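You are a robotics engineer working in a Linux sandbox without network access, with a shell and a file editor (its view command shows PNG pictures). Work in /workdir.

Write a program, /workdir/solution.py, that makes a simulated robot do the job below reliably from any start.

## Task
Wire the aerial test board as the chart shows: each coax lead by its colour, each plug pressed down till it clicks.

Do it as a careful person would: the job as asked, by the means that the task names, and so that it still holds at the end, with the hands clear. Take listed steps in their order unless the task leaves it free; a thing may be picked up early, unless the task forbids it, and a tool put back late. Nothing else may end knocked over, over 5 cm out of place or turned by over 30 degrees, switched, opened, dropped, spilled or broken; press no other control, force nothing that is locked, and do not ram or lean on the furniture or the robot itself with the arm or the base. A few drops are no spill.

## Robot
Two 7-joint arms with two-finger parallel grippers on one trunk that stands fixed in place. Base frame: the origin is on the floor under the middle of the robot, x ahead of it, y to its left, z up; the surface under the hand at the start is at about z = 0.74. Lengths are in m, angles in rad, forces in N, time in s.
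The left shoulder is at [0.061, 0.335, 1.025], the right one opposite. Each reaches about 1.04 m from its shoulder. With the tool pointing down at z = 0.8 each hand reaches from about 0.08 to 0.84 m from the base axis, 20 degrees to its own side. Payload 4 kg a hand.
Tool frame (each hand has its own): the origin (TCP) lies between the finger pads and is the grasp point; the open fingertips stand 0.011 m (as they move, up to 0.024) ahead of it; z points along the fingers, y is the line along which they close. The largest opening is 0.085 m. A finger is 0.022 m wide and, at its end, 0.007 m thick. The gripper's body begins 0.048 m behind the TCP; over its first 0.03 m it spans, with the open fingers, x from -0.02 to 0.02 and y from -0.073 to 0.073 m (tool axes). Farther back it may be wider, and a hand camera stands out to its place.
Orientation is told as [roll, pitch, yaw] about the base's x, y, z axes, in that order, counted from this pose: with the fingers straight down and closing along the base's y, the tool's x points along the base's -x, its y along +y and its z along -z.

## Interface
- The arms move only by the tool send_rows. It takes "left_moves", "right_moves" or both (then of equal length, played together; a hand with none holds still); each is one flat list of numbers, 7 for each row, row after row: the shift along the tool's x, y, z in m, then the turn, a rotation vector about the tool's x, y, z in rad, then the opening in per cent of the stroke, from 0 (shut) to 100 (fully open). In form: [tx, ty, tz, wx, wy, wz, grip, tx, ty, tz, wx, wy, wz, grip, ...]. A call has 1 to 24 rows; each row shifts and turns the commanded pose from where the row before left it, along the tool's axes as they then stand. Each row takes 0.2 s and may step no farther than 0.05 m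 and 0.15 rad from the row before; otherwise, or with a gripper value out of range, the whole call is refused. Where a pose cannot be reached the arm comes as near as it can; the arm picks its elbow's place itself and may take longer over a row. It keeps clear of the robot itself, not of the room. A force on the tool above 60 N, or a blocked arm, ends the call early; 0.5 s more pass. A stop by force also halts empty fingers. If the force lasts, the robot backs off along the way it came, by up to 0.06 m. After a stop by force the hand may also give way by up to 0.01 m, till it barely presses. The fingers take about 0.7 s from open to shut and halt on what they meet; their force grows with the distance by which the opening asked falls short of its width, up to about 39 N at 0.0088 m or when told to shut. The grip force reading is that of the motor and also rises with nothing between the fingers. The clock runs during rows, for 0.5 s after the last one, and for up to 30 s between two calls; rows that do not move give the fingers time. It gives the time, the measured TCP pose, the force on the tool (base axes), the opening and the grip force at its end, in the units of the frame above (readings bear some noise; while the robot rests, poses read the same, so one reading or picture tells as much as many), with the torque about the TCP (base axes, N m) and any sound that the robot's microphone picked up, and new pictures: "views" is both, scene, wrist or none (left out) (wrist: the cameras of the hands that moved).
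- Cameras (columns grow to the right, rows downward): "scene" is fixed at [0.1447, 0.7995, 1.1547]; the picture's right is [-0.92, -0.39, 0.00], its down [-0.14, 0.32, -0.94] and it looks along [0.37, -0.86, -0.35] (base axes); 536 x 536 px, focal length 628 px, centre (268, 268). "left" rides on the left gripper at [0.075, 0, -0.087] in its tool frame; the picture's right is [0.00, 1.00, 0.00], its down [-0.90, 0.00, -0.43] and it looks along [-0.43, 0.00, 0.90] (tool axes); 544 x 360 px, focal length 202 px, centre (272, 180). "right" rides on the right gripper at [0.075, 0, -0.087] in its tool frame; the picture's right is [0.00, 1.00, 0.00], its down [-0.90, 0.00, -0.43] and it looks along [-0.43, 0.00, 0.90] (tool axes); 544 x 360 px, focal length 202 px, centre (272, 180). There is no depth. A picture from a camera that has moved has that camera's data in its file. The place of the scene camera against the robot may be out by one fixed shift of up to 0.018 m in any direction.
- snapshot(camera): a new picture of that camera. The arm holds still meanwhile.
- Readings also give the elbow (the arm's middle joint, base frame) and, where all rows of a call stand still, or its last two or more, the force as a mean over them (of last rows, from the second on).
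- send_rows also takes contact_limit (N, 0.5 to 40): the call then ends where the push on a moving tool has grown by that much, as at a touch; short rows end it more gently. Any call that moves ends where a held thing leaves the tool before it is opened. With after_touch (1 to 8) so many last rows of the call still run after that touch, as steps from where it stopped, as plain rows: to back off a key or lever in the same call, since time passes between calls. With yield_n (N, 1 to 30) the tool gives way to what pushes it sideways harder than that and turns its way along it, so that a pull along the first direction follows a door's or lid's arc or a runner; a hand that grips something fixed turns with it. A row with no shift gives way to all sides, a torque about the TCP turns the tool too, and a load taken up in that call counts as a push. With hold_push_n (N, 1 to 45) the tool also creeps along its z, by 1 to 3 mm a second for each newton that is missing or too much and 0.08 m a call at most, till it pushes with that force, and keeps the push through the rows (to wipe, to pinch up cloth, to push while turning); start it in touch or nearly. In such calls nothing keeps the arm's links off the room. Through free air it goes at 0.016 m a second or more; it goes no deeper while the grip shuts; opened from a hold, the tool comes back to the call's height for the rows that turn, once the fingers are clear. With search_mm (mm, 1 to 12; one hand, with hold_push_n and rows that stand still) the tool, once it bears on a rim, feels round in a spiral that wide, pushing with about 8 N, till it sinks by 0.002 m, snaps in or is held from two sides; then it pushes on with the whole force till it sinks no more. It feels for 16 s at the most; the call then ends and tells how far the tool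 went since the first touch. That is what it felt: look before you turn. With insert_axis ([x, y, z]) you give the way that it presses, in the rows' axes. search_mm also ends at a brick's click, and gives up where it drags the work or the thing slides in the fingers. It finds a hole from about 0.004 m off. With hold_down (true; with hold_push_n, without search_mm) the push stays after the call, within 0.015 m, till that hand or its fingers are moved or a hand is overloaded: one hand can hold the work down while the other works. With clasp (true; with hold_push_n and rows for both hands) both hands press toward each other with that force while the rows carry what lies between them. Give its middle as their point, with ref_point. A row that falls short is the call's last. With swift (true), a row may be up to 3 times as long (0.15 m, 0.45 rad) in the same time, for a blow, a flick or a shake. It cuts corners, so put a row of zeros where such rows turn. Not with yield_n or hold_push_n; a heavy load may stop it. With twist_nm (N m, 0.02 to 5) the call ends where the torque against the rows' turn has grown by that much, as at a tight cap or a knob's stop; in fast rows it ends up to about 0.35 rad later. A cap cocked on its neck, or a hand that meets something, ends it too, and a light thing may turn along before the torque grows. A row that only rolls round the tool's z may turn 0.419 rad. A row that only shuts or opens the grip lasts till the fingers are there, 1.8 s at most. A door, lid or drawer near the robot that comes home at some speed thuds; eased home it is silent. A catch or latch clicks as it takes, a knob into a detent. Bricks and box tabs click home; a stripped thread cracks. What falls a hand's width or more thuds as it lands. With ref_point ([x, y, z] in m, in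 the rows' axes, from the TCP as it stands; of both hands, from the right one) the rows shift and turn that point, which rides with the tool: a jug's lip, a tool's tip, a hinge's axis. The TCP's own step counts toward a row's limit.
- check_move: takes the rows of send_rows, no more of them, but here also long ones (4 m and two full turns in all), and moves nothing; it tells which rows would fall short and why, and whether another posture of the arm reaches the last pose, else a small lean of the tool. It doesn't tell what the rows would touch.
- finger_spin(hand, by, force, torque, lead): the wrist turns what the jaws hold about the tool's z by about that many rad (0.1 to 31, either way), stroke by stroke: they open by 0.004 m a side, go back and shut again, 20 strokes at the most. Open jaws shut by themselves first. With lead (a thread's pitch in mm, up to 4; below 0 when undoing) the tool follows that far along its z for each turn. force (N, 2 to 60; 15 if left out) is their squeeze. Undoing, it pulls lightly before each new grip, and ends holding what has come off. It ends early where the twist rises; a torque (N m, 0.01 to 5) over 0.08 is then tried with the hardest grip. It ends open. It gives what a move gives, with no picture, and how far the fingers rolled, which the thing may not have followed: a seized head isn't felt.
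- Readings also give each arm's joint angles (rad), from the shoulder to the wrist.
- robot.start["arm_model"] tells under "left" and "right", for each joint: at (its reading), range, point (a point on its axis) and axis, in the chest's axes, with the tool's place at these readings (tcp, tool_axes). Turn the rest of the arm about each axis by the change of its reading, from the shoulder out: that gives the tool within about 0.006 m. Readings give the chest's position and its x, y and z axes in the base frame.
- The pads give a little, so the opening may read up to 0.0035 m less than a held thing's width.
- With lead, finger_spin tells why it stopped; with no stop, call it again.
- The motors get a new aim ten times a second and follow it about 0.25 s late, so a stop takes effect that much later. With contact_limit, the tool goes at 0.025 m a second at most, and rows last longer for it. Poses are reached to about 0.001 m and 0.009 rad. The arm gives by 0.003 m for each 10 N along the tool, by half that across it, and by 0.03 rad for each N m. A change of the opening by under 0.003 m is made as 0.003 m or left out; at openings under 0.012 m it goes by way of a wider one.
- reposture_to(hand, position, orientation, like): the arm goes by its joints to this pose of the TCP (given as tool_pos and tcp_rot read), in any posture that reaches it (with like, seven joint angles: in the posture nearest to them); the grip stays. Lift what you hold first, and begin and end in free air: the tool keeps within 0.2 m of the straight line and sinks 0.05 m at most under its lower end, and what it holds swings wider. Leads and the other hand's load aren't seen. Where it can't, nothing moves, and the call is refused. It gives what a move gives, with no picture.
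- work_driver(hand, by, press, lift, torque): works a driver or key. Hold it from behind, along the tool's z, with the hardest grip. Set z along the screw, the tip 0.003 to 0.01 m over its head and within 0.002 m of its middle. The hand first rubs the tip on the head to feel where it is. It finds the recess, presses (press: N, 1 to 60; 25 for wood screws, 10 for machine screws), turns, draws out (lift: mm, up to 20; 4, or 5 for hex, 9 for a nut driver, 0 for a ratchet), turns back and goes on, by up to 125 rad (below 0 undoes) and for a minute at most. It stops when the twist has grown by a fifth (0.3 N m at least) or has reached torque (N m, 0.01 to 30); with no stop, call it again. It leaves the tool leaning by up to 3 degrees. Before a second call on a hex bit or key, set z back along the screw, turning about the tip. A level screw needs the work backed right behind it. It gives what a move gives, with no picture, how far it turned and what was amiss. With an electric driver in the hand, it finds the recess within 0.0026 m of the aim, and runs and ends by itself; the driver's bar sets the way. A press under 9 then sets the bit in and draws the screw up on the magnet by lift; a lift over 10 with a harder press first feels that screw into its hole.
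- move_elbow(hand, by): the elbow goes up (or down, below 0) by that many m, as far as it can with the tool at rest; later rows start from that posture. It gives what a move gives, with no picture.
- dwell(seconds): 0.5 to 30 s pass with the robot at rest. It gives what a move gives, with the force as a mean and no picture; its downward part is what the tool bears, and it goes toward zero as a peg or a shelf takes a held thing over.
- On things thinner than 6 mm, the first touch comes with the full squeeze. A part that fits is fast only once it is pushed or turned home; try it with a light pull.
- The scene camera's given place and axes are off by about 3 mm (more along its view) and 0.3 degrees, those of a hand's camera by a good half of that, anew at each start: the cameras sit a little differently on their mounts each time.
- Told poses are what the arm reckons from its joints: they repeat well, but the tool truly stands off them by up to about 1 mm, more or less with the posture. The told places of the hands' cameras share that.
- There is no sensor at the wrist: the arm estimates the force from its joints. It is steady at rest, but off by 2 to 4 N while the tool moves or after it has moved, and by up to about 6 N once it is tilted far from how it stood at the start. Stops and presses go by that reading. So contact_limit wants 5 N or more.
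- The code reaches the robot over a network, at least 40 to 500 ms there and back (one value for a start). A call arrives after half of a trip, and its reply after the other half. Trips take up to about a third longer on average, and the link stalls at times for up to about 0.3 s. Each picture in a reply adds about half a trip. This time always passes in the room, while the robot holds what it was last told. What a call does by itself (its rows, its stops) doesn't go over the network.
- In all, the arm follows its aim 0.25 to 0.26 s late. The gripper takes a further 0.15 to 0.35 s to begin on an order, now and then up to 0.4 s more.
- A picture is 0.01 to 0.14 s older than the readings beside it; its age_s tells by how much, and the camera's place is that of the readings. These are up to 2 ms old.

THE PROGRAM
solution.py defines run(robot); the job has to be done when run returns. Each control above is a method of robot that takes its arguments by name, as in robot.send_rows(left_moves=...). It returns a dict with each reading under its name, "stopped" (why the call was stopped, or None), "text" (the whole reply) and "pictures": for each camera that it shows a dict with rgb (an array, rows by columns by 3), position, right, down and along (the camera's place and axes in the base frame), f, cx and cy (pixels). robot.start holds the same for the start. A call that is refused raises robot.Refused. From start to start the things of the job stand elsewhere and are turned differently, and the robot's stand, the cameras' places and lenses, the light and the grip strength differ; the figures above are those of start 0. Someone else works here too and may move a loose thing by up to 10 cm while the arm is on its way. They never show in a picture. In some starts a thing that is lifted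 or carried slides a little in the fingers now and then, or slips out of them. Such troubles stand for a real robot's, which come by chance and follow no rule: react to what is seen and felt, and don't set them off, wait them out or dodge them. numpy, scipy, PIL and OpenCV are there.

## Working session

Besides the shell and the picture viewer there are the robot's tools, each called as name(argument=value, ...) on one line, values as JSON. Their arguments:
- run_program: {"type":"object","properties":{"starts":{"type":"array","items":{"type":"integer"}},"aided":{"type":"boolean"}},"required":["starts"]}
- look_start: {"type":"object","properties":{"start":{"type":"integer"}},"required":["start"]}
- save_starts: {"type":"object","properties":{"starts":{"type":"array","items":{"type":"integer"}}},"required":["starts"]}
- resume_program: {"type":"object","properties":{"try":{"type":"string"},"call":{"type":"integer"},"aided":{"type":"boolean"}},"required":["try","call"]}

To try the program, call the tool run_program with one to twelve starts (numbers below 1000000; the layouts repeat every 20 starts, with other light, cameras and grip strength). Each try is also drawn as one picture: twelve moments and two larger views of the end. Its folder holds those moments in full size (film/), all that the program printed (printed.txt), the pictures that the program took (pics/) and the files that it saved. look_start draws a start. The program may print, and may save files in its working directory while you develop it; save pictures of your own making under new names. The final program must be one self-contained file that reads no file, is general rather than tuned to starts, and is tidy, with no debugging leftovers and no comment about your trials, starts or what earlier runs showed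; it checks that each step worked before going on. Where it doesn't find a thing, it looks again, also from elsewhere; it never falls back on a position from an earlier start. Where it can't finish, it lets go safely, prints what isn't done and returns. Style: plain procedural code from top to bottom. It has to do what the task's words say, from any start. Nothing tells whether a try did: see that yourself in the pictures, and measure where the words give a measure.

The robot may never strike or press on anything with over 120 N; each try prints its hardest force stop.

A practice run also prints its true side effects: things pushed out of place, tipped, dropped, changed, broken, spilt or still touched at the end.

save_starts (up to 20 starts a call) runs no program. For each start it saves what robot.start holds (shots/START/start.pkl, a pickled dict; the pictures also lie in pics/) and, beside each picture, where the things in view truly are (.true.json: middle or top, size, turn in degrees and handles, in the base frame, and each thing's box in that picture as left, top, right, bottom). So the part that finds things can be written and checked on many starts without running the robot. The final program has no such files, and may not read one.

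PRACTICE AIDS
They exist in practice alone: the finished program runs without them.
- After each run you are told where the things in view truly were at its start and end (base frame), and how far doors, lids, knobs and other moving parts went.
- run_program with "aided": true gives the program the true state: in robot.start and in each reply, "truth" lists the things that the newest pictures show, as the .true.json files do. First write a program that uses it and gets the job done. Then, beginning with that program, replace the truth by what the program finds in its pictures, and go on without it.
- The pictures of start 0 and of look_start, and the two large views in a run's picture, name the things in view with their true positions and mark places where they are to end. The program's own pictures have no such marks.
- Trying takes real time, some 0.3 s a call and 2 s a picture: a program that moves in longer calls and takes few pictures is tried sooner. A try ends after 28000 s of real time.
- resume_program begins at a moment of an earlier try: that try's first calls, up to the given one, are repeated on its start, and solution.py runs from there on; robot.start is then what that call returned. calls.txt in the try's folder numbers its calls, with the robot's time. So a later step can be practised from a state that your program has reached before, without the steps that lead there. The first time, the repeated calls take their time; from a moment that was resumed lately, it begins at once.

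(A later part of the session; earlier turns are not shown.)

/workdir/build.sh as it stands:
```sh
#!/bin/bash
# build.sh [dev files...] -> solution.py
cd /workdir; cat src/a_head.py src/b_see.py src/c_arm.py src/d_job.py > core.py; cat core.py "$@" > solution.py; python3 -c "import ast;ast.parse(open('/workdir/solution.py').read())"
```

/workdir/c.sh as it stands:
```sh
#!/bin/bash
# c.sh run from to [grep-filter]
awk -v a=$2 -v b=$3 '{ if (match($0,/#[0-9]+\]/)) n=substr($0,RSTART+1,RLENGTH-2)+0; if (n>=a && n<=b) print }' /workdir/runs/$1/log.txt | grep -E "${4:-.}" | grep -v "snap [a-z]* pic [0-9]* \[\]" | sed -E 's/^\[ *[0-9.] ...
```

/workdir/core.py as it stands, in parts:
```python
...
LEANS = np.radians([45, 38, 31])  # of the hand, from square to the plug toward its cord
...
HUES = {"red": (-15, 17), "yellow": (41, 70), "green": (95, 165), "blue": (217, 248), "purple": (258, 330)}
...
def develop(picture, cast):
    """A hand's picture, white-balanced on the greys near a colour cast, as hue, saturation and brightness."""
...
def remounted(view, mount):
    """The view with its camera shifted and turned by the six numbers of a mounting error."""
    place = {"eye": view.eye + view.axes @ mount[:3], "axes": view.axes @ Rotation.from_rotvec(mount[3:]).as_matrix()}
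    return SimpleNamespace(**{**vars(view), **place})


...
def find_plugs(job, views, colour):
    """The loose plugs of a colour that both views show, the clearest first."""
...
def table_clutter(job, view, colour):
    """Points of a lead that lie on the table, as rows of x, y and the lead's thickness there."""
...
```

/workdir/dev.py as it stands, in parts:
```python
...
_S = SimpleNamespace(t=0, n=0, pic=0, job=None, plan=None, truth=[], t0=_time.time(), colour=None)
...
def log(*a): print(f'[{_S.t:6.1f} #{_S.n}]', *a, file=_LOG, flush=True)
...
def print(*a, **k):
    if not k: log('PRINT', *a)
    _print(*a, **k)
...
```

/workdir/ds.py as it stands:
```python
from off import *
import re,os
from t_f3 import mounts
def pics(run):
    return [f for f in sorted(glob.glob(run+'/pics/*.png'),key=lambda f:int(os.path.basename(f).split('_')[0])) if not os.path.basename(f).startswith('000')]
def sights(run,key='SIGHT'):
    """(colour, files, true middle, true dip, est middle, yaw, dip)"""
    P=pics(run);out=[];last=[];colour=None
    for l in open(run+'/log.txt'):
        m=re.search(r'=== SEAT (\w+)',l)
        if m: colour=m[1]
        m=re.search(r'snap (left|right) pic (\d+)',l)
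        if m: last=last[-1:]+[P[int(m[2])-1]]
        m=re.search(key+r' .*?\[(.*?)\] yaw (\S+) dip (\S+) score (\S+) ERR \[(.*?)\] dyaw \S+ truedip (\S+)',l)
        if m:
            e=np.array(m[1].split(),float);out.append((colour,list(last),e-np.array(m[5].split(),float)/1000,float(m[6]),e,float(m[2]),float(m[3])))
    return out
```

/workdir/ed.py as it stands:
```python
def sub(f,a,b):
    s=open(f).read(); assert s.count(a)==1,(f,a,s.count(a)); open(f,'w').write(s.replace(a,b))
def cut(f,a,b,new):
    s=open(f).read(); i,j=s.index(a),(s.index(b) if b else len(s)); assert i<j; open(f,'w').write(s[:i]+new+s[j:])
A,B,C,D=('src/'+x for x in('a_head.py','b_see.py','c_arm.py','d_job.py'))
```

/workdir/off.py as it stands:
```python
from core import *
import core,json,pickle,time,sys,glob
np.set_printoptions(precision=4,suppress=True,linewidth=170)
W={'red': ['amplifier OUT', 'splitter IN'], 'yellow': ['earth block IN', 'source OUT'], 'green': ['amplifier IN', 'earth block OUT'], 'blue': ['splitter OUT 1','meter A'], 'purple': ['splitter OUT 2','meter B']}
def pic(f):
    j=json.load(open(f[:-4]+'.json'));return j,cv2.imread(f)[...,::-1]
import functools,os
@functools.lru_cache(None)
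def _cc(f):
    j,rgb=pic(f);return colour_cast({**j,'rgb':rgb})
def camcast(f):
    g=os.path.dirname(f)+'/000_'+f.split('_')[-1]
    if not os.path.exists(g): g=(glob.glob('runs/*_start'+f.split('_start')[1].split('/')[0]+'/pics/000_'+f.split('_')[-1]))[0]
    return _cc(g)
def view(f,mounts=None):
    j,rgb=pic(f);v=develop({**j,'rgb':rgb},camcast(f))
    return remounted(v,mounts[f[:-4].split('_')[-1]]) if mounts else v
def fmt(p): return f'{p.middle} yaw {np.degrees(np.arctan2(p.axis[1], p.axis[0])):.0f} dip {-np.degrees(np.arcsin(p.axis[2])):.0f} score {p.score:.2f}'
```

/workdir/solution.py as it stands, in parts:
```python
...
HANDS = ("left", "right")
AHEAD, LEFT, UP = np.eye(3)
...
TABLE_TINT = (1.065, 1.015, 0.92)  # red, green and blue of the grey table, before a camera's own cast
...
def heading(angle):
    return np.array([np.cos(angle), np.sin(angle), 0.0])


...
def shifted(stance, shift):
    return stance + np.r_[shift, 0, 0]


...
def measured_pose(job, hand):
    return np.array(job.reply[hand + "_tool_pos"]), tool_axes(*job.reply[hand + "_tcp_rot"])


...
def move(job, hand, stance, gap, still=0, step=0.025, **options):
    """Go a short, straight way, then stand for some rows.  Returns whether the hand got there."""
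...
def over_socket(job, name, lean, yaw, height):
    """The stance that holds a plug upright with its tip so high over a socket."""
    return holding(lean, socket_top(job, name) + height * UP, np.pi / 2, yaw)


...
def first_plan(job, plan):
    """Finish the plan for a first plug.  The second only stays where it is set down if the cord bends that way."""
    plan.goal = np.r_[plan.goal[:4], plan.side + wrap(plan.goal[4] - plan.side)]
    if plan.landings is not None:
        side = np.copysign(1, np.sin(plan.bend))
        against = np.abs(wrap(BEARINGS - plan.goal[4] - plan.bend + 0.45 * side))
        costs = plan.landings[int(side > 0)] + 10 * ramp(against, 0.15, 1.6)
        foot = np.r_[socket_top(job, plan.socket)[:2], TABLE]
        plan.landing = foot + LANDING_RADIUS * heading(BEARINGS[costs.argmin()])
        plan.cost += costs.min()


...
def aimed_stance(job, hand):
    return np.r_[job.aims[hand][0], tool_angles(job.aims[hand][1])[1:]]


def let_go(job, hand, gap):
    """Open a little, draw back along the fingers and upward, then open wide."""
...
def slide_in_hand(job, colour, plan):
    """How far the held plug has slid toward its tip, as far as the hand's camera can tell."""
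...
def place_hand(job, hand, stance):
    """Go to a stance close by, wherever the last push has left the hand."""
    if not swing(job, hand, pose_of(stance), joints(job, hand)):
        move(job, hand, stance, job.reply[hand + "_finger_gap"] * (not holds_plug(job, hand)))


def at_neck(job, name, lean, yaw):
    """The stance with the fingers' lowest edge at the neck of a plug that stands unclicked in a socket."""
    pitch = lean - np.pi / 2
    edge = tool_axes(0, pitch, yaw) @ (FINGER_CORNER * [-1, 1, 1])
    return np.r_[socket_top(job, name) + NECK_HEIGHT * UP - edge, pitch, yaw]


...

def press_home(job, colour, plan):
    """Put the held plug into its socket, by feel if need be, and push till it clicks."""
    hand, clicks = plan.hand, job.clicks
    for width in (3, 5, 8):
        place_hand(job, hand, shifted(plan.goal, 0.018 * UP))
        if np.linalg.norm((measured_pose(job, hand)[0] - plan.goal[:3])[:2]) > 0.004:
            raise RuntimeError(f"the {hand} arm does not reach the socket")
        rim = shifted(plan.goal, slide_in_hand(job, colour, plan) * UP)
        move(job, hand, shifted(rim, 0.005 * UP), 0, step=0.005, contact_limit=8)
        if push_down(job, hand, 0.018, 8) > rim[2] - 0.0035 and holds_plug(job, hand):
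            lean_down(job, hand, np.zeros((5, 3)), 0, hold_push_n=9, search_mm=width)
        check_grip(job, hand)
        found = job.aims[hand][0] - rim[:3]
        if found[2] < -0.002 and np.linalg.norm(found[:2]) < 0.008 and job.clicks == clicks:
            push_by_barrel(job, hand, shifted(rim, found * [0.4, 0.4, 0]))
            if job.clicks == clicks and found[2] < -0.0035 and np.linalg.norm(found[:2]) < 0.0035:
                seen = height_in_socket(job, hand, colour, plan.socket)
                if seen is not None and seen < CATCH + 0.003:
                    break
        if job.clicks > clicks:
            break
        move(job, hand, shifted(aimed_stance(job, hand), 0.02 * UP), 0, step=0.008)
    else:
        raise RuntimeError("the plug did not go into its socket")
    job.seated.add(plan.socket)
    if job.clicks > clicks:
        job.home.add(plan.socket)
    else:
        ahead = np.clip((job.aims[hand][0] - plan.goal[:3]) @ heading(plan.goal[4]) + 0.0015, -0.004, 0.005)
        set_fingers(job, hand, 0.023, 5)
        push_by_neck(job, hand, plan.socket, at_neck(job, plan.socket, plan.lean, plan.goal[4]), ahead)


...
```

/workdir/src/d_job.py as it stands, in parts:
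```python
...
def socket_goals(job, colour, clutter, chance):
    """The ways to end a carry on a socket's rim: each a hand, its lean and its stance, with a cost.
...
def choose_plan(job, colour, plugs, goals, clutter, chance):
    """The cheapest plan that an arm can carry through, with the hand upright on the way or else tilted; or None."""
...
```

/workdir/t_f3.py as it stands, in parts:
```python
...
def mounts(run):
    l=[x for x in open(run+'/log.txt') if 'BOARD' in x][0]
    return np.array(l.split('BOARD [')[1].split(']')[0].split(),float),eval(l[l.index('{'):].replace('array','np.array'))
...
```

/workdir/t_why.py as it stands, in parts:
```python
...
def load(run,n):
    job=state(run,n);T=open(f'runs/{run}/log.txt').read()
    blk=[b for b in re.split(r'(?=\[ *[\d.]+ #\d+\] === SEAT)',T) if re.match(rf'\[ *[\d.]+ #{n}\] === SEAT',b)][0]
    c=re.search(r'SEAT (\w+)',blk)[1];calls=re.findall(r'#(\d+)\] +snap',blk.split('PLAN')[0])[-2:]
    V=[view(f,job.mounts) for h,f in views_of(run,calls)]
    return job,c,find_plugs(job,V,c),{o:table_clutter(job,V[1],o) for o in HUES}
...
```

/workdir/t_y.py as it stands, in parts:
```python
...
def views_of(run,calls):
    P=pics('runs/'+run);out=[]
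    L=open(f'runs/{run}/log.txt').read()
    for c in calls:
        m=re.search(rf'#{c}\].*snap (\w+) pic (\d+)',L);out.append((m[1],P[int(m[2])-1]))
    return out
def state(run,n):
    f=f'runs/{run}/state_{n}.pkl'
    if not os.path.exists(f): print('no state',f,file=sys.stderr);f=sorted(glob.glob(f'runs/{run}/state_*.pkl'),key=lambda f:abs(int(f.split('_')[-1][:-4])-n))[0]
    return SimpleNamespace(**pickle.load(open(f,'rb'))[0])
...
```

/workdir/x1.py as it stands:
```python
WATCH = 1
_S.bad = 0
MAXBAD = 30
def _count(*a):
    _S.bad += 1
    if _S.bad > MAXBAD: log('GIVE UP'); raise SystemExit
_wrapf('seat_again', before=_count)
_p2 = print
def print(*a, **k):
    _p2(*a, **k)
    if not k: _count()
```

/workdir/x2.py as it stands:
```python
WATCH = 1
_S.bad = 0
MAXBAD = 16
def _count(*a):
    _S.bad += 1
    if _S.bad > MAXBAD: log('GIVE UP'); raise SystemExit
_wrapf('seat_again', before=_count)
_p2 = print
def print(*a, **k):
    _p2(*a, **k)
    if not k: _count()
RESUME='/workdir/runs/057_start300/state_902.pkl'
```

```bash
cd /workdir && ./build.sh && cat > t_l31.py <<'EOF'
from t_y import *
import time
out=[]
for f in sorted(glob.glob('runs/0[56]*/log.txt')):
    run=f.split('/')[1];txt=open(f).read()
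    if not run.startswith(('057','060')): continue
    for blk in re.split(r'(?=\[ *[\d.]+ #\d+\] === SEAT)',txt)[1:]:
        m=re.match(r'\[ *[\d.]+ #(\d+)\] === SEAT (\w+)',blk);n,c=int(m[1]),m[2]
        p=re.search(r'#(\d+)\] PLAN (\w)\w+ (.*?) tilt (\S+) cost (\S+) lean 31 gyaw (\S+) yaw (\S+) gap (\S+) land (\[.*?\])',blk)
        if not p or 'AGAIN' in blk or p[3]=='None': continue
        calls=[int(x) for x in re.findall(r'#(\d+)\]    snap',blk) if int(x)<=int(p[1])][-2:]
        job=state(run,n)
        V=[remounted(develop(load(fn),job.casts[h]),job.mounts[h]) if 'load' in globals() else view(fn,job.mounts) for h,fn in views_of(run,calls)]
        plugs=find_plugs(job,V,c);cl={k:table_clutter(job,V[1],k) for k in HUES}
        goals=socket_goals(job,c,cl,lambda:0);res=[]
        for lean in LEANS:
            pl=choose_plan(job,c,plugs,[g for g in goals if g['lean']==lean],cl,lambda:0)
            res.append('%.0f: %s'%(np.degrees(lean),pl and '%.1f %s %s %.0f>%.0f'%(pl.cost,pl.hand[0],pl.socket[:3]+pl.socket[-3:],*np.degrees([pl.side,pl.goal[4]]))))
        print(run,n,c,p[5],'OK' if 'PRESSED' in blk else 'FAIL',' | '.join(res),flush=True)
EOF
grep -n "^def " off.py; timeout 560 python3 t_l31.py
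```

```text
5:def pic(f):
9:def _cc(f):
11:def camcast(f):
15:def view(f,mounts=None):
18:def fmt(p): return f'{p.middle} yaw {np.degrees(np.arctan2(p.axis[1], p.axis[0])):.0f} dip {-np.degrees(np.arcsin(p.axis[2])):.0f} score {p.score:.2f}'
057_start300 291 purple 16.1 OK 45: None | 38: None | 31: 19.0 r splT 2 52>-60
057_start300 740 red 5.7 FAIL 45: None | 38: 5.7 l ampOUT -23>15 | 31: 5.7 l ampOUT -23>15
057_start300 829 green 3.6 OK 45: 3.7 l amp IN 50>-0 | 38: 3.7 l amp IN 50>15 | 31: 3.6 l amp IN 50>15
057_start301 301 green 4.5 OK 45: 8.9 l amp IN -35>-135 | 38: 5.2 l amp IN -34>15 | 31: 4.5 l amp IN -34>15
057_start302 312 green 4.2 OK 45: None | 38: None | 31: 4.2 l amp IN -1>15
057_start303 235 red 7.1 OK 45: None | 38: None | 31: 7.1 l ampOUT -4>15
057_start303 311 green 4.3 OK 45: 4.4 l amp IN 29>15 | 38: 4.3 l amp IN 29>15 | 31: 4.3 l amp IN 29>15
057_start305 23 purple 3.7 OK 45: None | 38: None | 31: 3.7 r splT 2 13>-30
057_start306 152 purple 12.4 OK 45: None | 38: None | 31: 11.2 r splT 2 -156>-225
057_start307 89 blue 6.4 OK 45: None | 38: None | 31: 6.4 r splT 1 -2>-30
057_start307 259 red 4.2 OK 45: 4.5 l ampOUT 35>15 | 38: 4.3 l ampOUT 35>15 | 31: 4.2 l ampOUT 35>15
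057_start307 329 green 4.1 OK 45: None | 38: 8.0 l amp IN -35>15 | 31: 4.1 l amp IN -35>15
057_start310 90 blue 6.5 OK 45: None | 38: None | 31: 6.5 r splT 1 14>-45
057_start310 303 green 4.1 OK 45: None | 38: None | 31: 4.1 l amp IN -27>15
060_start312 241 red 5.1 FAIL 45: 5.1 l ampOUT 19>15 | 38: 5.1 l ampOUT 19>15 | 31: 5.1 l ampOUT 19>15
060_start312 297 red 13.6 FAIL 45: 13.7 l ampOUT 4>15 | 38: 13.6 l ampOUT 4>15 | 31: 13.6 l ampOUT 4>15
060_start313 256 red 12.2 FAIL 45: 21.3 l ampOUT -29>-135 | 38: 17.4 l ampOUT -51>15 | 31: 11.2 l ampOUT -51>15
060_start313 288 red 6.0 OK 45: 4.7 l ampOUT -16>15 | 38: 4.6 l ampOUT -16>15 | 31: 4.8 l ampOUT -16>15
060_start313 360 green 5.3 OK 45: 10.7 l amp IN -7>-135 | 38: 9.6 l amp IN -7>-135 | 31: 5.3 l amp IN -7>15
060_start314 91 blue 6.4 FAIL 45: None | 38: None | 31: 6.4 r splT 1 -13>-30
060_start314 297 red 8.9 OK 45: None | 38: 8.9 l ampOUT -22>30 | 31: 8.9 l ampOUT -22>30
060_start317 331 green 4.1 OK 45: None | 38: 4.8 r amp IN -25>-0 | 31: 4.1 r amp IN -25>-0
060_start320 288 red 6.8 OK 45: None | 38: 6.8 l ampOUT -23>15 | 31: 6.8 l ampOUT -23>15
060_start320 358 green 3.6 OK 45: 3.8 l amp IN 71>0 | 38: 3.8 l amp IN 71>15 | 31: 3.6 l amp IN 71>15
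060_start340 307 green 3.7 OK 45: 3.9 l amp IN 78>0 | 38: 3.8 l amp IN 78>15 | 31: 3.7 l amp IN 78>15
060_start360 280 red 6.4 OK 45: None | 38: 6.4 l ampOUT -24>15 | 31: 6.4 l ampOUT -24>15
060_start360 349 green 3.7 OK 45: 3.9 l amp IN 85>0 | 38: 3.9 l amp IN 85>15 | 31: 3.7 l amp IN 85>15
```

```bash
cd /workdir && cat > t_feel.py <<'EOF'
import re,glob,numpy as np,sys
A=lambda s:np.array(s.replace(',',' ').split(),float)
n=0
for f in sorted(glob.glob('runs/0[3-9]*/log.txt')):
    if f<'runs/036': continue
    txt=open(f).read()
    for blk in re.split(r'(?=\[ *[\d.]+ #\d+\] === SEAT)',txt)[1:]:
        p=re.findall(r'PLAN (\w)\w+ (.*?) tilt (\S+) cost (\S+) lean (\S+) gyaw (\S+) yaw (\S+) gap (\S+) land (None|\[.*?\])',blk)
        F=re.findall(r'#(\d+)\].*since the first touch: \[(.*?)\](.*)',blk)
        I=re.findall(r'#(\d+)\] INHAND off \[(.*?)\] dip (\S+) want 9',blk)
        if not p or not F: continue
        n+=1
        y=np.radians(float(p[-1][6]));R=np.array([[np.cos(y),np.sin(y),0],[-np.sin(y),np.cos(y),0],[0,0,1]])
        if len(F)>1 or 'PRESSED' not in blk:
            print(f.split('/')[1],F[0][0],p[-1][4],'1st' if p[-1][8]!='None' else '2nd','dips',[i[2] for i in I],[(R@A(x[1])*1000).round(1).tolist() for x in F],'OK' if 'PRESSED' in blk else 'FAIL','UNCL' if 'UNCLICKED' in blk else '')
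print(n)
EOF
python3 t_feel.py | cut -c1-220
```

```text
036_start58 264 38 2nd dips ['82', '82', '83'] [[-0.6, 0.2, -0.9], [0.6, 1.8, -0.8], [-0.1, 1.1, -1.5]] FAIL 
036_start58 331 38 2nd dips ['18', '82', '84', '85'] [[0.2, -0.1, -0.9], [0.1, 1.5, -1.1], [0.7, 0.1, -1.2]] OK 
036_start62 270 45 1st dips ['88'] [[-3.8, -1.6, -6.2]] FAIL 
036_start62 536 31 2nd dips ['85', '89'] [[5.4, -0.9, -3.7], [0.1, -1.0, -5.5]] OK 
036_start67 100 45 2nd dips ['81', '77', '77'] [[-5.6, -0.1, -3.0], [-5.2, 0.4, -3.3], [-6.9, 0.1, -3.3]] FAIL 
036_start67 171 45 2nd dips ['85', '84'] [[-4.7, -0.9, -3.5], [2.2, 0.6, -6.2]] OK 
036_start67 403 31 2nd dips ['77', '76'] [[-3.9, -0.2, -2.9], [-3.1, -0.6, -3.1]] OK UNCL
036_start71 97 45 2nd dips ['78', '77', '75'] [[-3.0, 0.5, -2.1], [-3.6, 0.9, -2.4], [-6.2, 0.5, -3.2]] FAIL 
036_start71 173 38 2nd dips ['78', '76', '63'] [[-3.6, 0.4, -2.5], [-8.8, -0.7, -3.5], [3.5, -5.0, -7.2]] FAIL 
036_start72 227 45 2nd dips ['86', '85', '85'] [[-3.6, -0.3, -4.1], [-3.9, 0.5, -3.9], [-3.4, 0.3, -4.3]] OK 
036_start73 95 45 2nd dips ['79', '79'] [[-0.4, 2.5, -1.3], [0.4, 2.1, -0.8]] OK UNCL
037_start87 498 31 1st dips ['85', '89', '89'] [[-7.8, 2.5, -7.0], [4.9, 0.4, -5.4], [4.8, -0.3, -5.2]] FAIL 
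042_start121 119 38 1st dips ['89', '84'] [[-3.3, -0.2, -2.2], [-2.1, 0.2, -5.2]] OK 
042_start130 120 31 1st dips ['82', '89', '89'] [[5.4, -0.4, -5.7], [5.4, -0.4, -5.0], [4.9, -0.6, -4.9]] FAIL 
042_start130 412 38 2nd dips ['80', '82'] [[-3.9, -0.9, -3.7], [-1.8, -1.5, -3.3]] OK 
042_start132 266 31 1st dips ['84', '78', '79'] [[-3.8, -7.9, -7.6], [-6.8, -6.0, -6.5], [-6.4, 1.7, -6.4]] FAIL 
042_start134 113 31 1st dips ['85', '83', '84'] [[7.5, 0.5, -3.8], [5.7, -0.1, -5.0], [5.9, -0.5, -4.2]] FAIL 
045_start154 500 45 1st dips ['81', '83'] [[1.5, -0.3, -2.4], [-6.7, 1.5, -4.2]] OK 
055_start1071 473 31 2nd dips ['90', '88'] [[0.2, 0.2, -1.1], [-1.1, 1.3, -2.4]] OK 
057_start300 88 45 2nd dips ['65', '62', '61'] [[-5.1, 3.1, -6.3], [-5.1, 2.4, -6.1], [-4.5, 2.2, -6.1]] FAIL 
057_start300 408 45 2nd dips ['72', '83', '61'] [[3.7, 0.3, -4.5], [-2.6, -2.5, -2.8]] FAIL 
057_start308 160 45 2nd dips ['88', '86'] [[-2.5, -2.4, -3.1], [-2.7, -1.0, -3.7]] OK 
060_start312 269 31 1st dips ['79', '79', '79'] [[-7.4, -3.7, -6.2], [-7.9, -1.8, -6.1], [-7.6, -2.4, -6.1]] FAIL 
060_start314 119 31 1st dips ['80', '78', '78'] [[-7.3, -0.0, -6.2], [-7.0, -0.9, -6.1], [-3.0, 6.4, -6.0]] FAIL 
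060_start320 386 31 1st dips ['89', '84', '85'] [[4.0, -0.1, -2.7], [3.8, 0.3, -4.9], [4.0, -0.6, -5.1]] OK 
060_start331 370 31 2nd dips ['79', '87'] [[-0.7, 2.1, -2.6], [1.6, 0.2, -0.9]] OK 
260
```

```bash
cd /workdir && W=150 ./c.sh 042_start130 104 146 | grep -v "OTHER\|shift" | head -60; W=150 ./c.sh 060_start320 383 420 | grep -v "OTHER\|shift"
```

```text
#104 r [0.5695, -0.4343, 0.8374] [0 31. 14.] F [-1.6, 0.1, 0.1] gap 0.0326 
#105 r [0.5693, -0.4337, 0.7873] [0 31. 14.] F [-0.1, -1.4, 0.9] gap 0.0326 
#106 r [0.5695, -0.4339, 0.7673] [ 0. 31. 14.] F [-1.4, -0.8, 1.5] gap 0.0323 
#107 r [0.5695, -0.4339, 0.7675] [ 0. 31. 14.] F [-1.5, -0.8, 1.6] gap 0.015 
#108 r [0.5701, -0.4341, 0.8077] [ 0. 31. 14.] F [-0.8, -1.3, 1.2] gap 0.015 
#109 repo r [0.5626, -0.4358, 1.083] [ 0. 3. 14.] F [-1.3, 0.0, 0.0] gap 0.015 
#110 repo r [0.4867, -0.3949, 1.1103] [ 0. 0. -8.] F [-0.2, -0.2, 0.7] gap 0.015 
#111 repo r [0.3617, -0.3263, 1.0847] [ 0. 0. -45.] F [0.1, -0.2, 0.9] gap 0.015 
#112 repo r [0.374, -0.324, 0.9863] [ 0. 0. -45.] F [-0.7, -0.7, 0.5] gap 0.015 
#113 repo r [0.4254, -0.295, 0.8859] [ 0. -8. -45.] F [-1.6, -1.5, 0.2] gap 0.015 
#114 repo r [0.4396, -0.2352, 0.8738] [ 0 -34. -45.] F [0.5, -0.4, 2.7] gap 0.015 
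#115 repo r [0.4555, -0.1747, 0.862] [ 0 -59. -45.] F [0.0, -1.1, 2.9] gap 0.015 
#116 repo r [0.4556, -0.1751, 0.8294] [ 0 -59. -45.] F [0.1, -1.6, 4.4] gap 0.015 
#117 SLIDE -1.0
#117 INHAND off [ 0.1 0.4 -3. ] dip 82 want 90
#118 r [0.455, -0.1752, 0.8155] [ 0 -59. -45.] F [-1.1, -2.1, 4.5] gap 0.015 
#119 r [0.4552, -0.1744, 0.8109] [ 0. -59. -45.] F [-0.5, -2.3, 4.5] gap 0.015 STOP
#119 FEEL_ {'hold_push_n': 9, 'search_mm': 3}
#120 r [0.4588, -0.1788, 0.8052] [ 1. -60. -44.] F [0.2, -1.9, 4.0] gap 0.015 the right tool went since the first touch: [0.0036, -0.0041, -0.0057] | 
#121 repo r [0.459, -0.1787, 0.8056] [ 1. -59. -45.] F [8.0, -5.3, 2.5] gap 0.015 
#122 r [0.4586, -0.178, 0.8015] [ 1. -61. -46.] F [-0.2, -2.3, 4.6] gap 0.015 STOP
#123 repo r [0.4594, -0.1784, 0.8021] [ 0. -59. -45.] F [1.9, -3.6, 3.1] gap 0.015 
#124 r [0.4592, -0.1783, 0.8019] [ 1. -60. -46.] F [1.7, -1.9, 2.6] gap 0.015 STOP
#125 repo r [0.459, -0.1781, 0.8019] [ 0. -60. -45.] F [11.5, -7.3, 0.5] gap 0.015 
#126 r [0.4588, -0.1779, 0.8012] [ 0. -61. -46.] F [-0.4, -1.7, 3.8] gap 0.015 STOP
#127 r [0.4583, -0.1782, 0.8214] [ 1. -61. -46.] F [-0.9, -1.9, 3.5] gap 0.015 
#128 repo r [0.4553, -0.1751, 0.8304] [ 0. -59. -45.] F [-0.5, -1.1, 2.3] gap 0.015 
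#129 SLIDE -2.0
#129 INHAND off [ 1.1 -0.1 -4.6] dip 89 want 90
#130 r [0.4553, -0.1746, 0.8148] [ 0. -59. -45.] F [-1.4, -2.1, 3.9] gap 0.015 
#131 r [0.4549, -0.1748, 0.8099] [ 0. -59. -45.] F [-0.2, -1.5, 3.7] gap 0.015 STOP
#131 FEEL_ {'hold_push_n': 9, 'search_mm': 5}
#132 r [0.4586, -0.1788, 0.805] [ 1. -60. -45.] F [0.5, -0.9, 3.3] gap 0.015 the right tool went since the first touch: [0.0036, -0.0041, -0.005] | st
#133 repo r [0.459, -0.1783, 0.8052] [ 0. -60. -45.] F [7.9, -4.8, 2.0] gap 0.015 
#134 r [0.4588, -0.1778, 0.8013] [ 0. -61. -45.] F [-0.7, -1.5, 4.0] gap 0.015 STOP
#135 repo r [0.4592, -0.1782, 0.8017] [ 0. -59. -45.] F [1.2, -3.7, 5.6] gap 0.015 
#136 r [0.459, -0.1781, 0.8016] [ 1. -60. -45.] F [0.9, -2.0, 5.0] gap 0.015 STOP
#137 repo r [0.4588, -0.178, 0.8016] [ 1. -60. -46.] F [12.4, -8.1, 2.0] gap 0.015 
#138 r [0.4585, -0.1776, 0.8012] [ 1. -61. -46.] F [0.5, -1.6, 4.2] gap 0.015 STOP
#139 r [0.4582, -0.1781, 0.8212] [ 0. -61. -46.] F [-0.2, -1.5, 3.1] gap 0.015 
#140 repo r [0.4557, -0.1748, 0.8296] [ -1. -59. -44.] F [1.1, -1.8, 3.8] gap 0.015 
#141 SLIDE -2.5
#141 INHAND off [ 0.1 0.1 -4.5] dip 89 want 90
#142 r [0.4559, -0.1746, 0.8147] [ -1. -59. -44.] F [-0.4, -1.1, 3.9] gap 0.015 
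#143 r [0.4553, -0.1746, 0.8095] [ -1. -59. -44.] F [-0.8, -2.0, 4.3] gap 0.015 STOP
#143 FEEL_ {'hold_push_n': 9, 'search_mm': 8}
#144 r [0.4582, -0.1784, 0.8047] [ 1. -60. -45.] F [0.4, -1.3, 4.6] gap 0.015 the right tool went since the first touch: [0.0031, -0.0039, -0.0049] | 
#145 repo r [0.459, -0.1783, 0.805] [ 1. -60. -46.] F [7.2, -4.8, 2.8] gap 0.015 
#146 r [0.4586, -0.178, 0.8015] [ 1. -61. -46.] F [-0.6, -0.8, 5.3] gap 0.015 STOP
#383 SLIDE 2.0
#383 INHAND off [-0.7 0.2 -1.2] dip 89 want 90
#384 l [0.4511, 0.0588, 0.8224] [ 0 -59. 15.] F [2.6, -1.2, -1.3] gap 0.0148 
#385 l [0.4501, 0.0588, 0.8151] [ 0 -59. 15.] F [3.4, -0.2, -0.5] gap 0.0148 STOP
#385 FEEL_ {'hold_push_n': 9, 'search_mm': 3}
#386 l [0.455, 0.0598, 0.8095] [ 0. -59. 15.] F [5.1, -1.5, -2.8] gap 0.0148 the left tool went since the first touch: [0.0039, 0.0009, -0.0027] | sto
#387 repo l [0.4548, 0.0599, 0.8095] [ 0 -60. 15.] F [10.6, -1.8, -2.9] gap 0.0148 
#388 l [0.4536, 0.0595, 0.8058] [ 0 -61. 15.] F [2.3, -0.6, -7.1] gap 0.0148 STOP
#389 repo l [0.4541, 0.0596, 0.8063] [ 0 -59. 15.] F [3.2, 0.3, -4.1] gap 0.0148 
#390 l [0.454, 0.0595, 0.8061] [ 0 -60. 16.] F [4.2, -0.5, -2.3] gap 0.0148 STOP
#391 repo l [0.4538, 0.0595, 0.8061] [ -1. -60. 16.] F [18.0, -1.3, -5.2] gap 0.0148 
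#392 l [0.4534, 0.0593, 0.8057] [ 0 -61. 16.] F [5.6, 0.2, -1.1] gap 0.0148 STOP
#393 l [0.4539, 0.0601, 0.8256] [ -1. -61. 16.] F [3.1, -0.7, -3.3] gap 0.0148 
#394 repo l [0.4504, 0.059, 0.8331] [ 0 -59. 16.] F [3.8, 0.1, -3.1] gap 0.0148 
#395 SLIDE 1.5
#395 INHAND off [-1.2 0 -1.3] dip 84 want 90
#396 l [0.4507, 0.0593, 0.822] [ 0 -59. 15.] F [3.3, -0.2, -2.2] gap 0.0148 
#397 l [0.4508, 0.0589, 0.8139] [ 0 -59. 15.] F [2.4, -2.1, -0.8] gap 0.0148 STOP
#397 FEEL_ {'hold_push_n': 9, 'search_mm': 5}
#398 l [0.4546, 0.0601, 0.8092] [ -1. -60. 16.] F [3.7, -1.2, -1.1] gap 0.0148 the left tool went since the first touch: [0.0036, 0.0013, -0.0049] | s
#399 repo l [0.4549, 0.06, 0.8095] [ -1. -60. 16.] F [9.9, -0.7, -0.9] gap 0.0148 
#400 l [0.4544, 0.0597, 0.8073] [ 0 -61. 16.] F [2.1, -1.0, -0.8] gap 0.0148 STOP
#401 repo l [0.455, 0.0599, 0.8081] [ -1. -59. 16.] F [5.1, -3.6, -1.0] gap 0.0148 
#402 l [0.4549, 0.0598, 0.8079] [ -1. -60. 16.] F [2.9, -1.7, -0.8] gap 0.0148 STOP
#403 repo l [0.4537, 0.0597, 0.8091] [ -1. -60. 16.] F [15.4, 0.4, -2.3] gap 0.0148 
#404 l [0.4533, 0.0594, 0.8054] [ 0 -61. 16.] F [4.0, -0.6, -1.6] gap 0.0148 STOP
#405 l [0.4528, 0.0596, 0.8254] [ 0. -61. 16.] F [1.7, -1.7, -3.7] gap 0.0148 
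#406 repo l [0.4502, 0.0591, 0.8336] [ 0. -59. 15.] F [1.5, -0.1, -2.9] gap 0.0148 
#407 SLIDE 1.0
#407 INHAND off [-0.3 0.2 -1.7] dip 85 want 90
#408 l [0.4509, 0.0592, 0.8214] [ 0. -59. 15.] F [2.4, 0.3, -1.3] gap 0.0148 
#409 l [0.4503, 0.0589, 0.8143] [ 0. -59. 15.] F [3.1, -0.6, -1.9] gap 0.0148 STOP
#409 FEEL_ {'hold_push_n': 9, 'search_mm': 8}
#410 l [0.4541, 0.0594, 0.8089] [ 1. -60. 15.] F [3.6, -1.2, -2.3] gap 0.0148 the left tool went since the first touch: [0.004, 0.0005, -0.0051] | sto
#411 repo l [0.4543, 0.0598, 0.8092] [ -1. -59. 16.] F [10.3, -1.6, -3.4] gap 0.0148 
#412 l [0.4537, 0.0592, 0.8055] [ 0. -61. 15.] F [3.9, -2.1, -2.1] gap 0.0148 STOP
#413 repo l [0.4542, 0.0597, 0.8061] [ 0 -59. 15.] F [3.8, -2.8, 0.2] gap 0.0148 
#414 l [0.454, 0.0595, 0.8059] [ 0. -60. 15.] F [2.3, -1.0, -0.9] gap 0.0148 STOP
#415 repo l [0.4538, 0.0596, 0.8058] [ 0 -60. 15.] F [15.2, -1.3, -4.1] gap 0.0148 
#416 l [0.4533, 0.0594, 0.8053] [ -1. -61. 16.] F [3.1, -1.3, -0.5] gap 0.0148 STOP
#417 HEIGHT -0.002000000000000006 true [([0.0012, 0.0012, 0.002 ])]
#418 l [0.4533, 0.0594, 0.8054] [ -1. -61. 16.] F [2.7, -1.1, -1.7] gap 0.0236 
#418 ROCK_ amplifier IN
#419 repo l [0.4595, 0.062, 0.8431] [ 1. -59. 15.] F [1.8, -0.2, -3.6] gap 0.0236 
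#420 l [0.4595, 0.0617, 0.8429] [ 0. -59. 15.] F [1.7, -0.2, -3.5] gap 0.0065 
```

```bash
cd /workdir && W=200 ./c.sh 060_start320 26 80 "FOUND|OTHER|PLAN|SEAT|heard|#3[6-9]|#4[0-6]" | head -40;  W=200 ./c.sh 060_start360 26 80 "FOUND|OTHER|PLAN|SEAT|heard" | head -40; grep -n "snap right pic" runs/060_start320/log.txt | sed -n 8,16p; grep -n "snap right pic" runs/060_start360/log.txt | sed -n 8,16p
```

```text
#36 INHAND off [-1.4 0.3 -1.4] dip 0 want 0
#36 OTHER [ 0.372 -0.285 0.748] rel [-0.0096 -0.0445 -0.059 ] yaw -155.0 dip 0
#37 repo r [0.3558, -0.2437, 1.0003] [0 14. 25.] F [-0.4, 1.0, 1.0] gap 0.0148 
#38 repo r [0.3508, -0.2583, 1.11] [ 0. 0. 17.] F [0.6, 1.2, -0.6] gap 0.0148 
#39 repo r [0.3387, -0.3629, 1.1105] [ 0 0. -45.] F [1.7, 0.7, 0.1] gap 0.0148 
#40 repo r [0.339, -0.3629, 1.0098] [ 0 0. -45.] F [1.0, -0.5, 1.1] gap 0.0148 
#41 repo r [0.4155, -0.3357, 0.8865] [ 0 -7. -45.] F [1.2, -0.4, 0.0] gap 0.0148 
#42 repo r [0.436, -0.2784, 0.8756] [ 0. -30. -45.] F [1.4, -0.7, -0.4] gap 0.0148 
#43 repo r [0.4567, -0.2214, 0.8648] [ 0. -52. -45.] F [2.4, -0.2, -1.0] gap 0.0148 
#44 repo r [0.4568, -0.2209, 0.8326] [ 0. -52. -45.] F [2.4, 0.2, -1.0] gap 0.0148 
#45 shift purple [ 0.4704 -0.2345 0.8216] [-0.002 0.8792]
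#45 SLIDE -2.0
#45 INHAND off [-0.7 0. -1.4] dip 89 want 90
#45 OTHER [ 0.28 -0.303 0.721] rel [-0.0669 -0.1831 -0.1116] yaw -165.0 dip 51
#46 r [0.4566, -0.2215, 0.8175] [ 0. -52. -45.] F [1.7, -0.8, -1.4] gap 0.0148 
#50 r [0.4574, -0.2216, 0.8035] [ 0. -54. -45.] F [3.7, -0.3, -0.1] gap 0.0148 heard: snap | STOP
#54 === SEAT purple real 109
#61 FOUND purple [ 0.455 -0.2516 0.8231] yaw -124 dip -7 score 0.62 ERR [-15. -16.6 29.1] dyaw 97 truedip 88
#66 FOUND none purple [(([ 0.47 , -0.235, 0.794]), -221.0, 88), (([ 0.279, -0.301, 0.721]), -156.0, 52)]
#70 FOUND none purple [(([ 0.47 , -0.235, 0.794]), -221.0, 88), (([ 0.279, -0.301, 0.721]), -156.0, 52)]
#76 FOUND none purple [(([ 0.47 , -0.235, 0.794]), -221.0, 88), (([ 0.279, -0.301, 0.721]), -156.0, 52)]
#76 PLAN right splitter OUT 2 tilt 0 cost 3.8 lean 45 gyaw -105 yaw -45 gap 0.032 land [ 0.6343 -0.4167] plug [ 0.4703 -0.2347 0.794 ] sense 0 bend -30 top [ 0.4703 -0.2347]
#26 FOUND purple [ 0.3722 -0.2848 0.7475] yaw -156 dip -0 score 0.87 ERR [0.2 0.2 0.5] dyaw -1 truedip 0
#26 FOUND purple [ 0.3536 -0.2452 0.7475] yaw -155 dip -0 score 0.87 ERR [-0.4 -0.2 0.5] dyaw -0 truedip 0
#26 PLAN right splitter OUT 2 tilt 0 cost 3.7 lean 38 gyaw 25 yaw -45 gap 0.032 land [ 0.3699 -0.4589] plug [ 0.3536 -0.2452 0.7475] sense 0 bend -90 top [ 0.4696 -0.235 ]
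#37 OTHER [ 0.372 -0.285 0.748] rel [-0.0093 -0.0433 -0.0594] yaw -155.0 dip 0
#46 OTHER [ 0.28 -0.3 0.721] rel [-0.0688 -0.1804 -0.1119] yaw -157.0 dip 52
#50 r [0.4563, -0.2209, 0.8026] [ 0. -53. -45.] F [3.5, 0.9, 1.2] gap 0.0148 heard: snap | STOP
#54 === SEAT purple real 93
#61 FOUND none purple [(([ 0.47 , -0.235, 0.794]), -225.0, 90), (([ 0.279, -0.298, 0.72 ]), -155.0, 54)]
#66 FOUND none purple [(([ 0.47 , -0.235, 0.794]), -225.0, 90), (([ 0.279, -0.298, 0.72 ]), -155.0, 54)]
#71 FOUND none purple [(([ 0.47 , -0.235, 0.794]), -225.0, 90), (([ 0.279, -0.298, 0.72 ]), -155.0, 54)]
#78 FOUND none purple [(([ 0.47 , -0.235, 0.794]), -225.0, 90), (([ 0.279, -0.298, 0.72 ]), -155.0, 54)]
#78 PLAN right splitter OUT 2 tilt 0 cost 3.8 lean 45 gyaw -105 yaw -45 gap 0.032 land [ 0.6335 -0.4171] plug [ 0.4696 -0.235 0.794 ] sense 0 bend -30 top [ 0.4696 -0.235 ]
38:[  68.6 #30]    snap right pic 11 []
45:[  78.2 #36]    snap right pic 12 []
56:[  97.7 #45]    snap right pic 13 []
76:[ 141.6 #58]    snap right pic 14 []
79:[ 145.2 #61]    snap right pic 15 []
83:[ 150.7 #64]    snap right pic 16 []
85:[ 153.3 #66]    snap right pic 17 []
88:[ 155.8 #68]    snap right pic 18 []
90:[ 158.5 #70]    snap right pic 19 []
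39:[  65.1 #31]    snap right pic 11 []
46:[  73.4 #37]    snap right pic 12 []
57:[  91.4 #46]    snap right pic 13 []
75:[ 115.9 #58]    snap right pic 14 []
78:[ 119.0 #61]    snap right pic 15 []
82:[ 123.7 #64]    snap right pic 16 []
84:[ 126.7 #66]    snap right pic 17 []
96:[ 146.6 #76]    snap right pic 20 []
98:[ 148.4 #78]    snap right pic 21 []
```

```bash
cd /workdir && cp -r src src_060 && cat > e60.py <<'EOF'
from ed import *
sub(D,'''def press_home(job, colour, plan):
    """Put the held plug into its socket, by feel if need be, and push till it clicks."""
    hand, clicks = plan.hand, job.clicks
    for width in (3, 5, 8):
        place_hand(job, hand, shifted(plan.goal, 0.018 * UP))
        if np.linalg.norm((measured_pose(job, hand)[0] - plan.goal[:3])[:2]) > 0.004:
            raise RuntimeError(f"the {hand} arm does not reach the socket")
        rim = shifted(plan.goal, slide_in_hand(job, colour, plan) * UP)
''','''def aim_shift(found, pushed):
    """How to aim anew, given how far from the rim a plug sank by feel and how far it went when pushed.

    One that slid off to a side and stands there is aimed the other way.  One that entered is aimed there at once."""
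    aside = found * [1, 1, 0]
    if np.linalg.norm(aside) > 0.005 and found[2] < -0.0045 and pushed[2] > found[2] - 0.0015:
        return -0.45 * aside
    return aside * (pushed[2] < -0.0075)


def press_home(job, colour, plan):
    """Put the held plug into its socket, by feel if need be, and push till it clicks."""
    hand, clicks, aim = plan.hand, job.clicks, plan.goal
    for width in (3, 5, 8):
        place_hand(job, hand, shifted(aim, 0.018 * UP))
        if np.linalg.norm((measured_pose(job, hand)[0] - aim[:3])[:2]) > 0.004:
            raise RuntimeError(f"the {hand} arm does not reach the socket")
        rim = shifted(aim, slide_in_hand(job, colour, plan) * UP)
''')
sub(D,'''            break
        move(job, hand, shifted(aimed_stance(job, hand), 0.02 * UP), 0, step=0.008)
''','''            break
        aim = shifted(aim, aim_shift(found, job.aims[hand][0] - rim[:3]))
        move(job, hand, shifted(aimed_stance(job, hand), 0.02 * UP), 0, step=0.008)
''')
sub(D,'''(job.aims[hand][0] - plan.goal[:3]) @ heading(plan.goal[4]) + 0.0015''','''(job.aims[hand][0] - aim[:3]) @ heading(aim[4]) + 0.0015''')
sub(D,'''at_neck(job, plan.socket, plan.lean, plan.goal[4]), ahead)''','''at_neck(job, plan.socket, plan.lean, aim[4]), ahead)''')
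sub(D,'''        plan.cost += costs.min()
''','''        plan.cost += costs.min() + 1.5 * (plan.lean == LEANS[-1])  # so held, the plug turns as the lead hangs from it
''')
EOF
python3 e60.py && awk 'length>120' src/*.py; cat > mkp.sh <<'EOF'
#!/bin/bash
# mkp.sh run call : resume right before press_home
cd /workdir; python3 - $1 $2 <<'EOT'
import sys,re,glob
run,n=sys.argv[1],int(sys.argv[2])
txt=open(f'runs/{run}/log.txt').read()
st=max(k for k in (int(f.split('_')[-1][:-4]) for f in glob.glob(f'runs/{run}/state_*.pkl')) if k<=n)
c=re.search(rf'#{st}\] === SEAT (\w+)',txt)[1]
p=[m for m in re.finditer(r'#(\d+)\] PLAN (\w+) (.*?) tilt (\S+) cost (\S+) lean (\S+) gyaw (\S+) yaw (\S+) gap (\S+)',txt) if int(m[1])<=n][-1]
open('x2.py','w').write(open('x1.py').read()+f'''
RESUME='/workdir/runs/{run}/state_{st}.pkl'
def _resume(robot):
    state, _ = _pickle.load(open(RESUME, 'rb')); job = SimpleNamespace(robot=robot, **state); _S.job = job; _S.n = {n}; _S.colour = '{c}'
    job.casts = getattr(job, 'casts', None) or {{h: TABLE_TINT for h in HANDS}}; job.pops = getattr(job, 'pops', 0); job.home = getattr(job, 'home', set())
    job.reply = robot.start; job.aims = {{h: measured_pose(job, h) for h in HANDS}}
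    lean, yaw = np.radians([{p[6]}, {p[8]}])
    plan = SimpleNamespace(hand='{p[2]}', socket='{p[3]}', lean=lean, goal=over_socket(job, '{p[3]}', lean, yaw, 0), gap={p[9]}, side=0, plug=SimpleNamespace(middle=np.array([.4, 0, .75]), axis=-AHEAD))
    _S.plan = plan
    try: press_home(job, '{c}', plan)
    except RuntimeError as e: print(e)
    let_go(job, plan.hand, plan.gap)
    print('home', job.home)
''')
EOT
./build.sh dev.py x2.py
EOF
chmod +x mkp.sh; ./mkp.sh 060_start314 115; tail -12 solution.py
```

```text
RESUME='/workdir/runs/060_start314/state_91.pkl'
def _resume(robot):
    state, _ = _pickle.load(open(RESUME, 'rb')); job = SimpleNamespace(robot=robot, **state); _S.job = job; _S.n = 115; _S.colour = 'blue'
    job.casts = getattr(job, 'casts', None) or {h: TABLE_TINT for h in HANDS}; job.pops = getattr(job, 'pops', 0); job.home = getattr(job, 'home', set())
    job.reply = robot.start; job.aims = {h: measured_pose(job, h) for h in HANDS}
    lean, yaw = np.radians([31, -30])
    plan = SimpleNamespace(hand='right', socket='splitter OUT 1', lean=lean, goal=over_socket(job, 'splitter OUT 1', lean, yaw, 0), gap=0.032, side=0, plug=SimpleNamespace(middle=np.array([.4, 0, .75]), axis=-AHEAD))
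    _S.plan = plan
    try: press_home(job, 'blue', plan)
    except RuntimeError as e: print(e)
    let_go(job, plan.hand, plan.gap)
    print('home', job.home)
```

resume_program(try="060_start314", call=115, aided=true)

```text
start 314: the program ran to its end; ended at 280 s after 23 calls; force stops 0; side effects: none; picture: runs/065_start314/film.png
truly, at the start (base frame, m): yellow coax lead middle [0.547, 0.369, 0.743]; yellow coax plug middle [0.443, 0.367, 0.747], turned -63.0 degrees; yellow coax plug middle [0.462, 0.328, 0.747], turned -63.0 degrees; green coax lead middle [0.579, 0.247, 0.743]; green coax plug middle [0.482, 0.28, 0.747], turned -96.0 degrees; green coax plug middle [0.478, 0.237, 0.747], turned -96.0 degrees; red coax lead middle [0.63, 0.407, 0.743]; red coax plug middle [0.546, 0.466, 0.747], turned -112.0 degrees; red coax plug middle [0.529, 0.425, 0.747], turned -112.0 degrees; blue coax lead middle [0.618, -0.332, 0.743]; blue coax plug middle [0.526, -0.288, 0.747], turned -103.0 degrees; blue coax plug middle [0.516, -0.331, 0.747], turned -103.0 degrees; purple coax lead middle [0.484, -0.223, 0.743]; purple coax plug middle [0.384, -0.245, 0.747], turned -65.0 degrees; purple coax plug middle [0.402, -0.285, 0.747], turned -65.0 degrees; wiring chart middle [0.817, -0.066, 0.873], turned -108.0 degrees
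truly, at the end (base frame, m): yellow coax lead middle [0.547, 0.369, 0.743]; yellow coax plug middle [0.443, 0.367, 0.747], turned -63.0 degrees; yellow coax plug middle [0.462, 0.328, 0.747], turned -63.0 degrees; green coax lead middle [0.579, 0.247, 0.743]; green coax plug middle [0.482, 0.28, 0.747], turned -96.0 degrees; green coax plug middle [0.478, 0.237, 0.747], turned -96.0 degrees; red coax lead middle [0.63, 0.407, 0.743]; red coax plug middle [0.546, 0.466, 0.747], turned -112.0 degrees; red coax plug middle [0.529, 0.425, 0.747], turned -112.0 degrees; blue coax lead middle [0.526, -0.15, 0.842]; blue coax plug middle [0.47, -0.09, 0.795], turned -120.0 degrees; blue coax plug middle [0.462, -0.207, 0.757], turned -53.0 degrees; purple coax lead middle [0.545, -0.108, 0.871]; purple coax plug middle [0.47, -0.135, 0.794], turned -133.0 degrees; purple coax plug middle [0.599, -0.042, 0.812], turned -121.0 degrees; wiring chart middle [0.817, -0.066, 0.873], turned -108.0 degrees
home {'splitter OUT 1', 'splitter OUT 2', 'meter B'}
```

```bash
cd /workdir && W=150 ./c.sh 065_start314 115 140 | grep -v "OTHER\|shift"; ./mkp.sh 042_start130 116; grep -n "PLAN" runs/042_start130/log.txt | head -3
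```

```text
#116 repo r [0.4532, -0.0789, 0.8299] [ 0. -59. -30.] F [-1.6, 2.3, 0.0] gap 0.0148 
#117 SLIDE 0.5
#117 INHAND off [ 1.2 -0.1 -3.7] dip 80 want 90
#118 r [0.4532, -0.0787, 0.8175] [ 0. -59. -30.] F [-0.2, 0.5, 0.7] gap 0.0148 
#119 r [0.4528, -0.0786, 0.8108] [ 0. -59. -30.] F [-0.4, 2.7, 1.4] gap 0.0148 STOP
#119 FEEL_ {'hold_push_n': 9, 'search_mm': 3}
#120 r [0.4563, -0.0801, 0.8102] [ 1. -59. -30.] F [-1.9, 3.4, 8.9] gap 0.0148 the right tool went since the first touch: [0.0032, -0.0015, -0.0007]
#121 repo r [0.4525, -0.0784, 0.8102] [ 0. -59. -30.] F [-1.8, 1.6, 1.9] gap 0.0148 
#122 r [0.4522, -0.078, 0.8101] [ 0. -60. -30.] F [-0.8, 1.9, 0.4] gap 0.0148 STOP
#123 repo r [0.4558, -0.0795, 0.8105] [ 0 -59. -30.] F [-0.9, 2.0, 1.1] gap 0.0148 
#124 r [0.4554, -0.0795, 0.8102] [ 0. -59. -31.] F [-2.5, 2.6, 0.3] gap 0.0148 STOP
#125 repo r [0.4489, -0.0762, 0.8104] [ 0. -59. -30.] F [-0.8, 2.7, 1.7] gap 0.0148 
#126 r [0.4492, -0.0769, 0.8103] [ 0. -59. -30.] F [-0.7, 2.0, -0.6] gap 0.0148 STOP
#127 r [0.4497, -0.0772, 0.8296] [ 0 -59. -30.] F [0.4, 2.5, -0.5] gap 0.0148 
#128 repo r [0.4528, -0.0784, 0.83] [ 0 -59. -30.] F [-1.2, 1.6, 0.4] gap 0.0148 
#129 SLIDE -1.0
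#129 INHAND off [ 0.7 0.1 -4.8] dip 86 want 90
#130 r [0.4535, -0.0788, 0.8155] [ 0 -59. -30.] F [0.0, 1.5, -0.1] gap 0.0148 
#131 r [0.4525, -0.0788, 0.8102] [ 0 -59. -30.] F [-1.2, 1.6, 1.0] gap 0.0148 STOP
#131 FEEL_ {'hold_push_n': 9, 'search_mm': 5}
#132 r [0.4582, -0.0821, 0.8051] [ -1. -60. -29.] F [0.2, 1.7, 0.1] gap 0.0148 the right tool went since the first touch: [0.0057, -0.0035, -0.0051] |
#133 repo r [0.4583, -0.0821, 0.8055] [ 0. -60. -30.] F [8.8, -1.2, -0.5] gap 0.0148 
#134 r [0.4577, -0.0818, 0.8011] [ 1. -61. -32.] F [-2.1, 2.3, 1.3] gap 0.0148 heard: snap | STOP
#134 PRESSED off [ 4.8 -2.9 -0.7] 
#135 r [0.4577, -0.0818, 0.8011] [ 1. -61. -32.] F [-1.0, 1.2, 1.1] gap 0.0325 
#136 r [0.4251, -0.0611, 0.8234] [ -1. -61. -31.] F [-0.1, 1.6, -1.0] gap 0.0325 
#137 r [0.395, -0.0427, 0.9032] [ -1. -61. -31.] F [-0.4, -0.1, 1.9] gap 0.0325 
#138 r [0.3955, -0.0428, 0.9029] [ 0 -61. -32.] F [-1.4, 2.8, -0.7] gap 0.0853 
#138 PRINT home {'splitter OUT 1', 'splitter OUT 2', 'meter B'}
#138 END real 184
34:[  53.6 #26] PLAN right splitter OUT 2 tilt 0 cost 2.7 lean 38 gyaw -18 yaw -45 gap 0.032 land [ 0.3696 -0.4587] plug [ 0.3705 -0.295   0.7475] sense 0 bend -90 top [ 0.4692 -0.2349]
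77:[ 116.4 #60] PLAN right meter B tilt 0 cost 3.1 lean 45 gyaw 20 yaw 120 gap 0.032 land None plug [ 0.449  -0.3578  0.7549] sense 1 bend 90 top [ 0.5994 -0.1431]
121:[ 195.6 #93] PLAN right splitter OUT 1 tilt 0 cost 6.5 lean 31 gyaw 14 yaw -45 gap 0.032 land [ 0.3936 -0.4219] plug [ 0.563  -0.4356  0.7475] sense 0 bend -90 top [ 0.4693 -0.1889]
```

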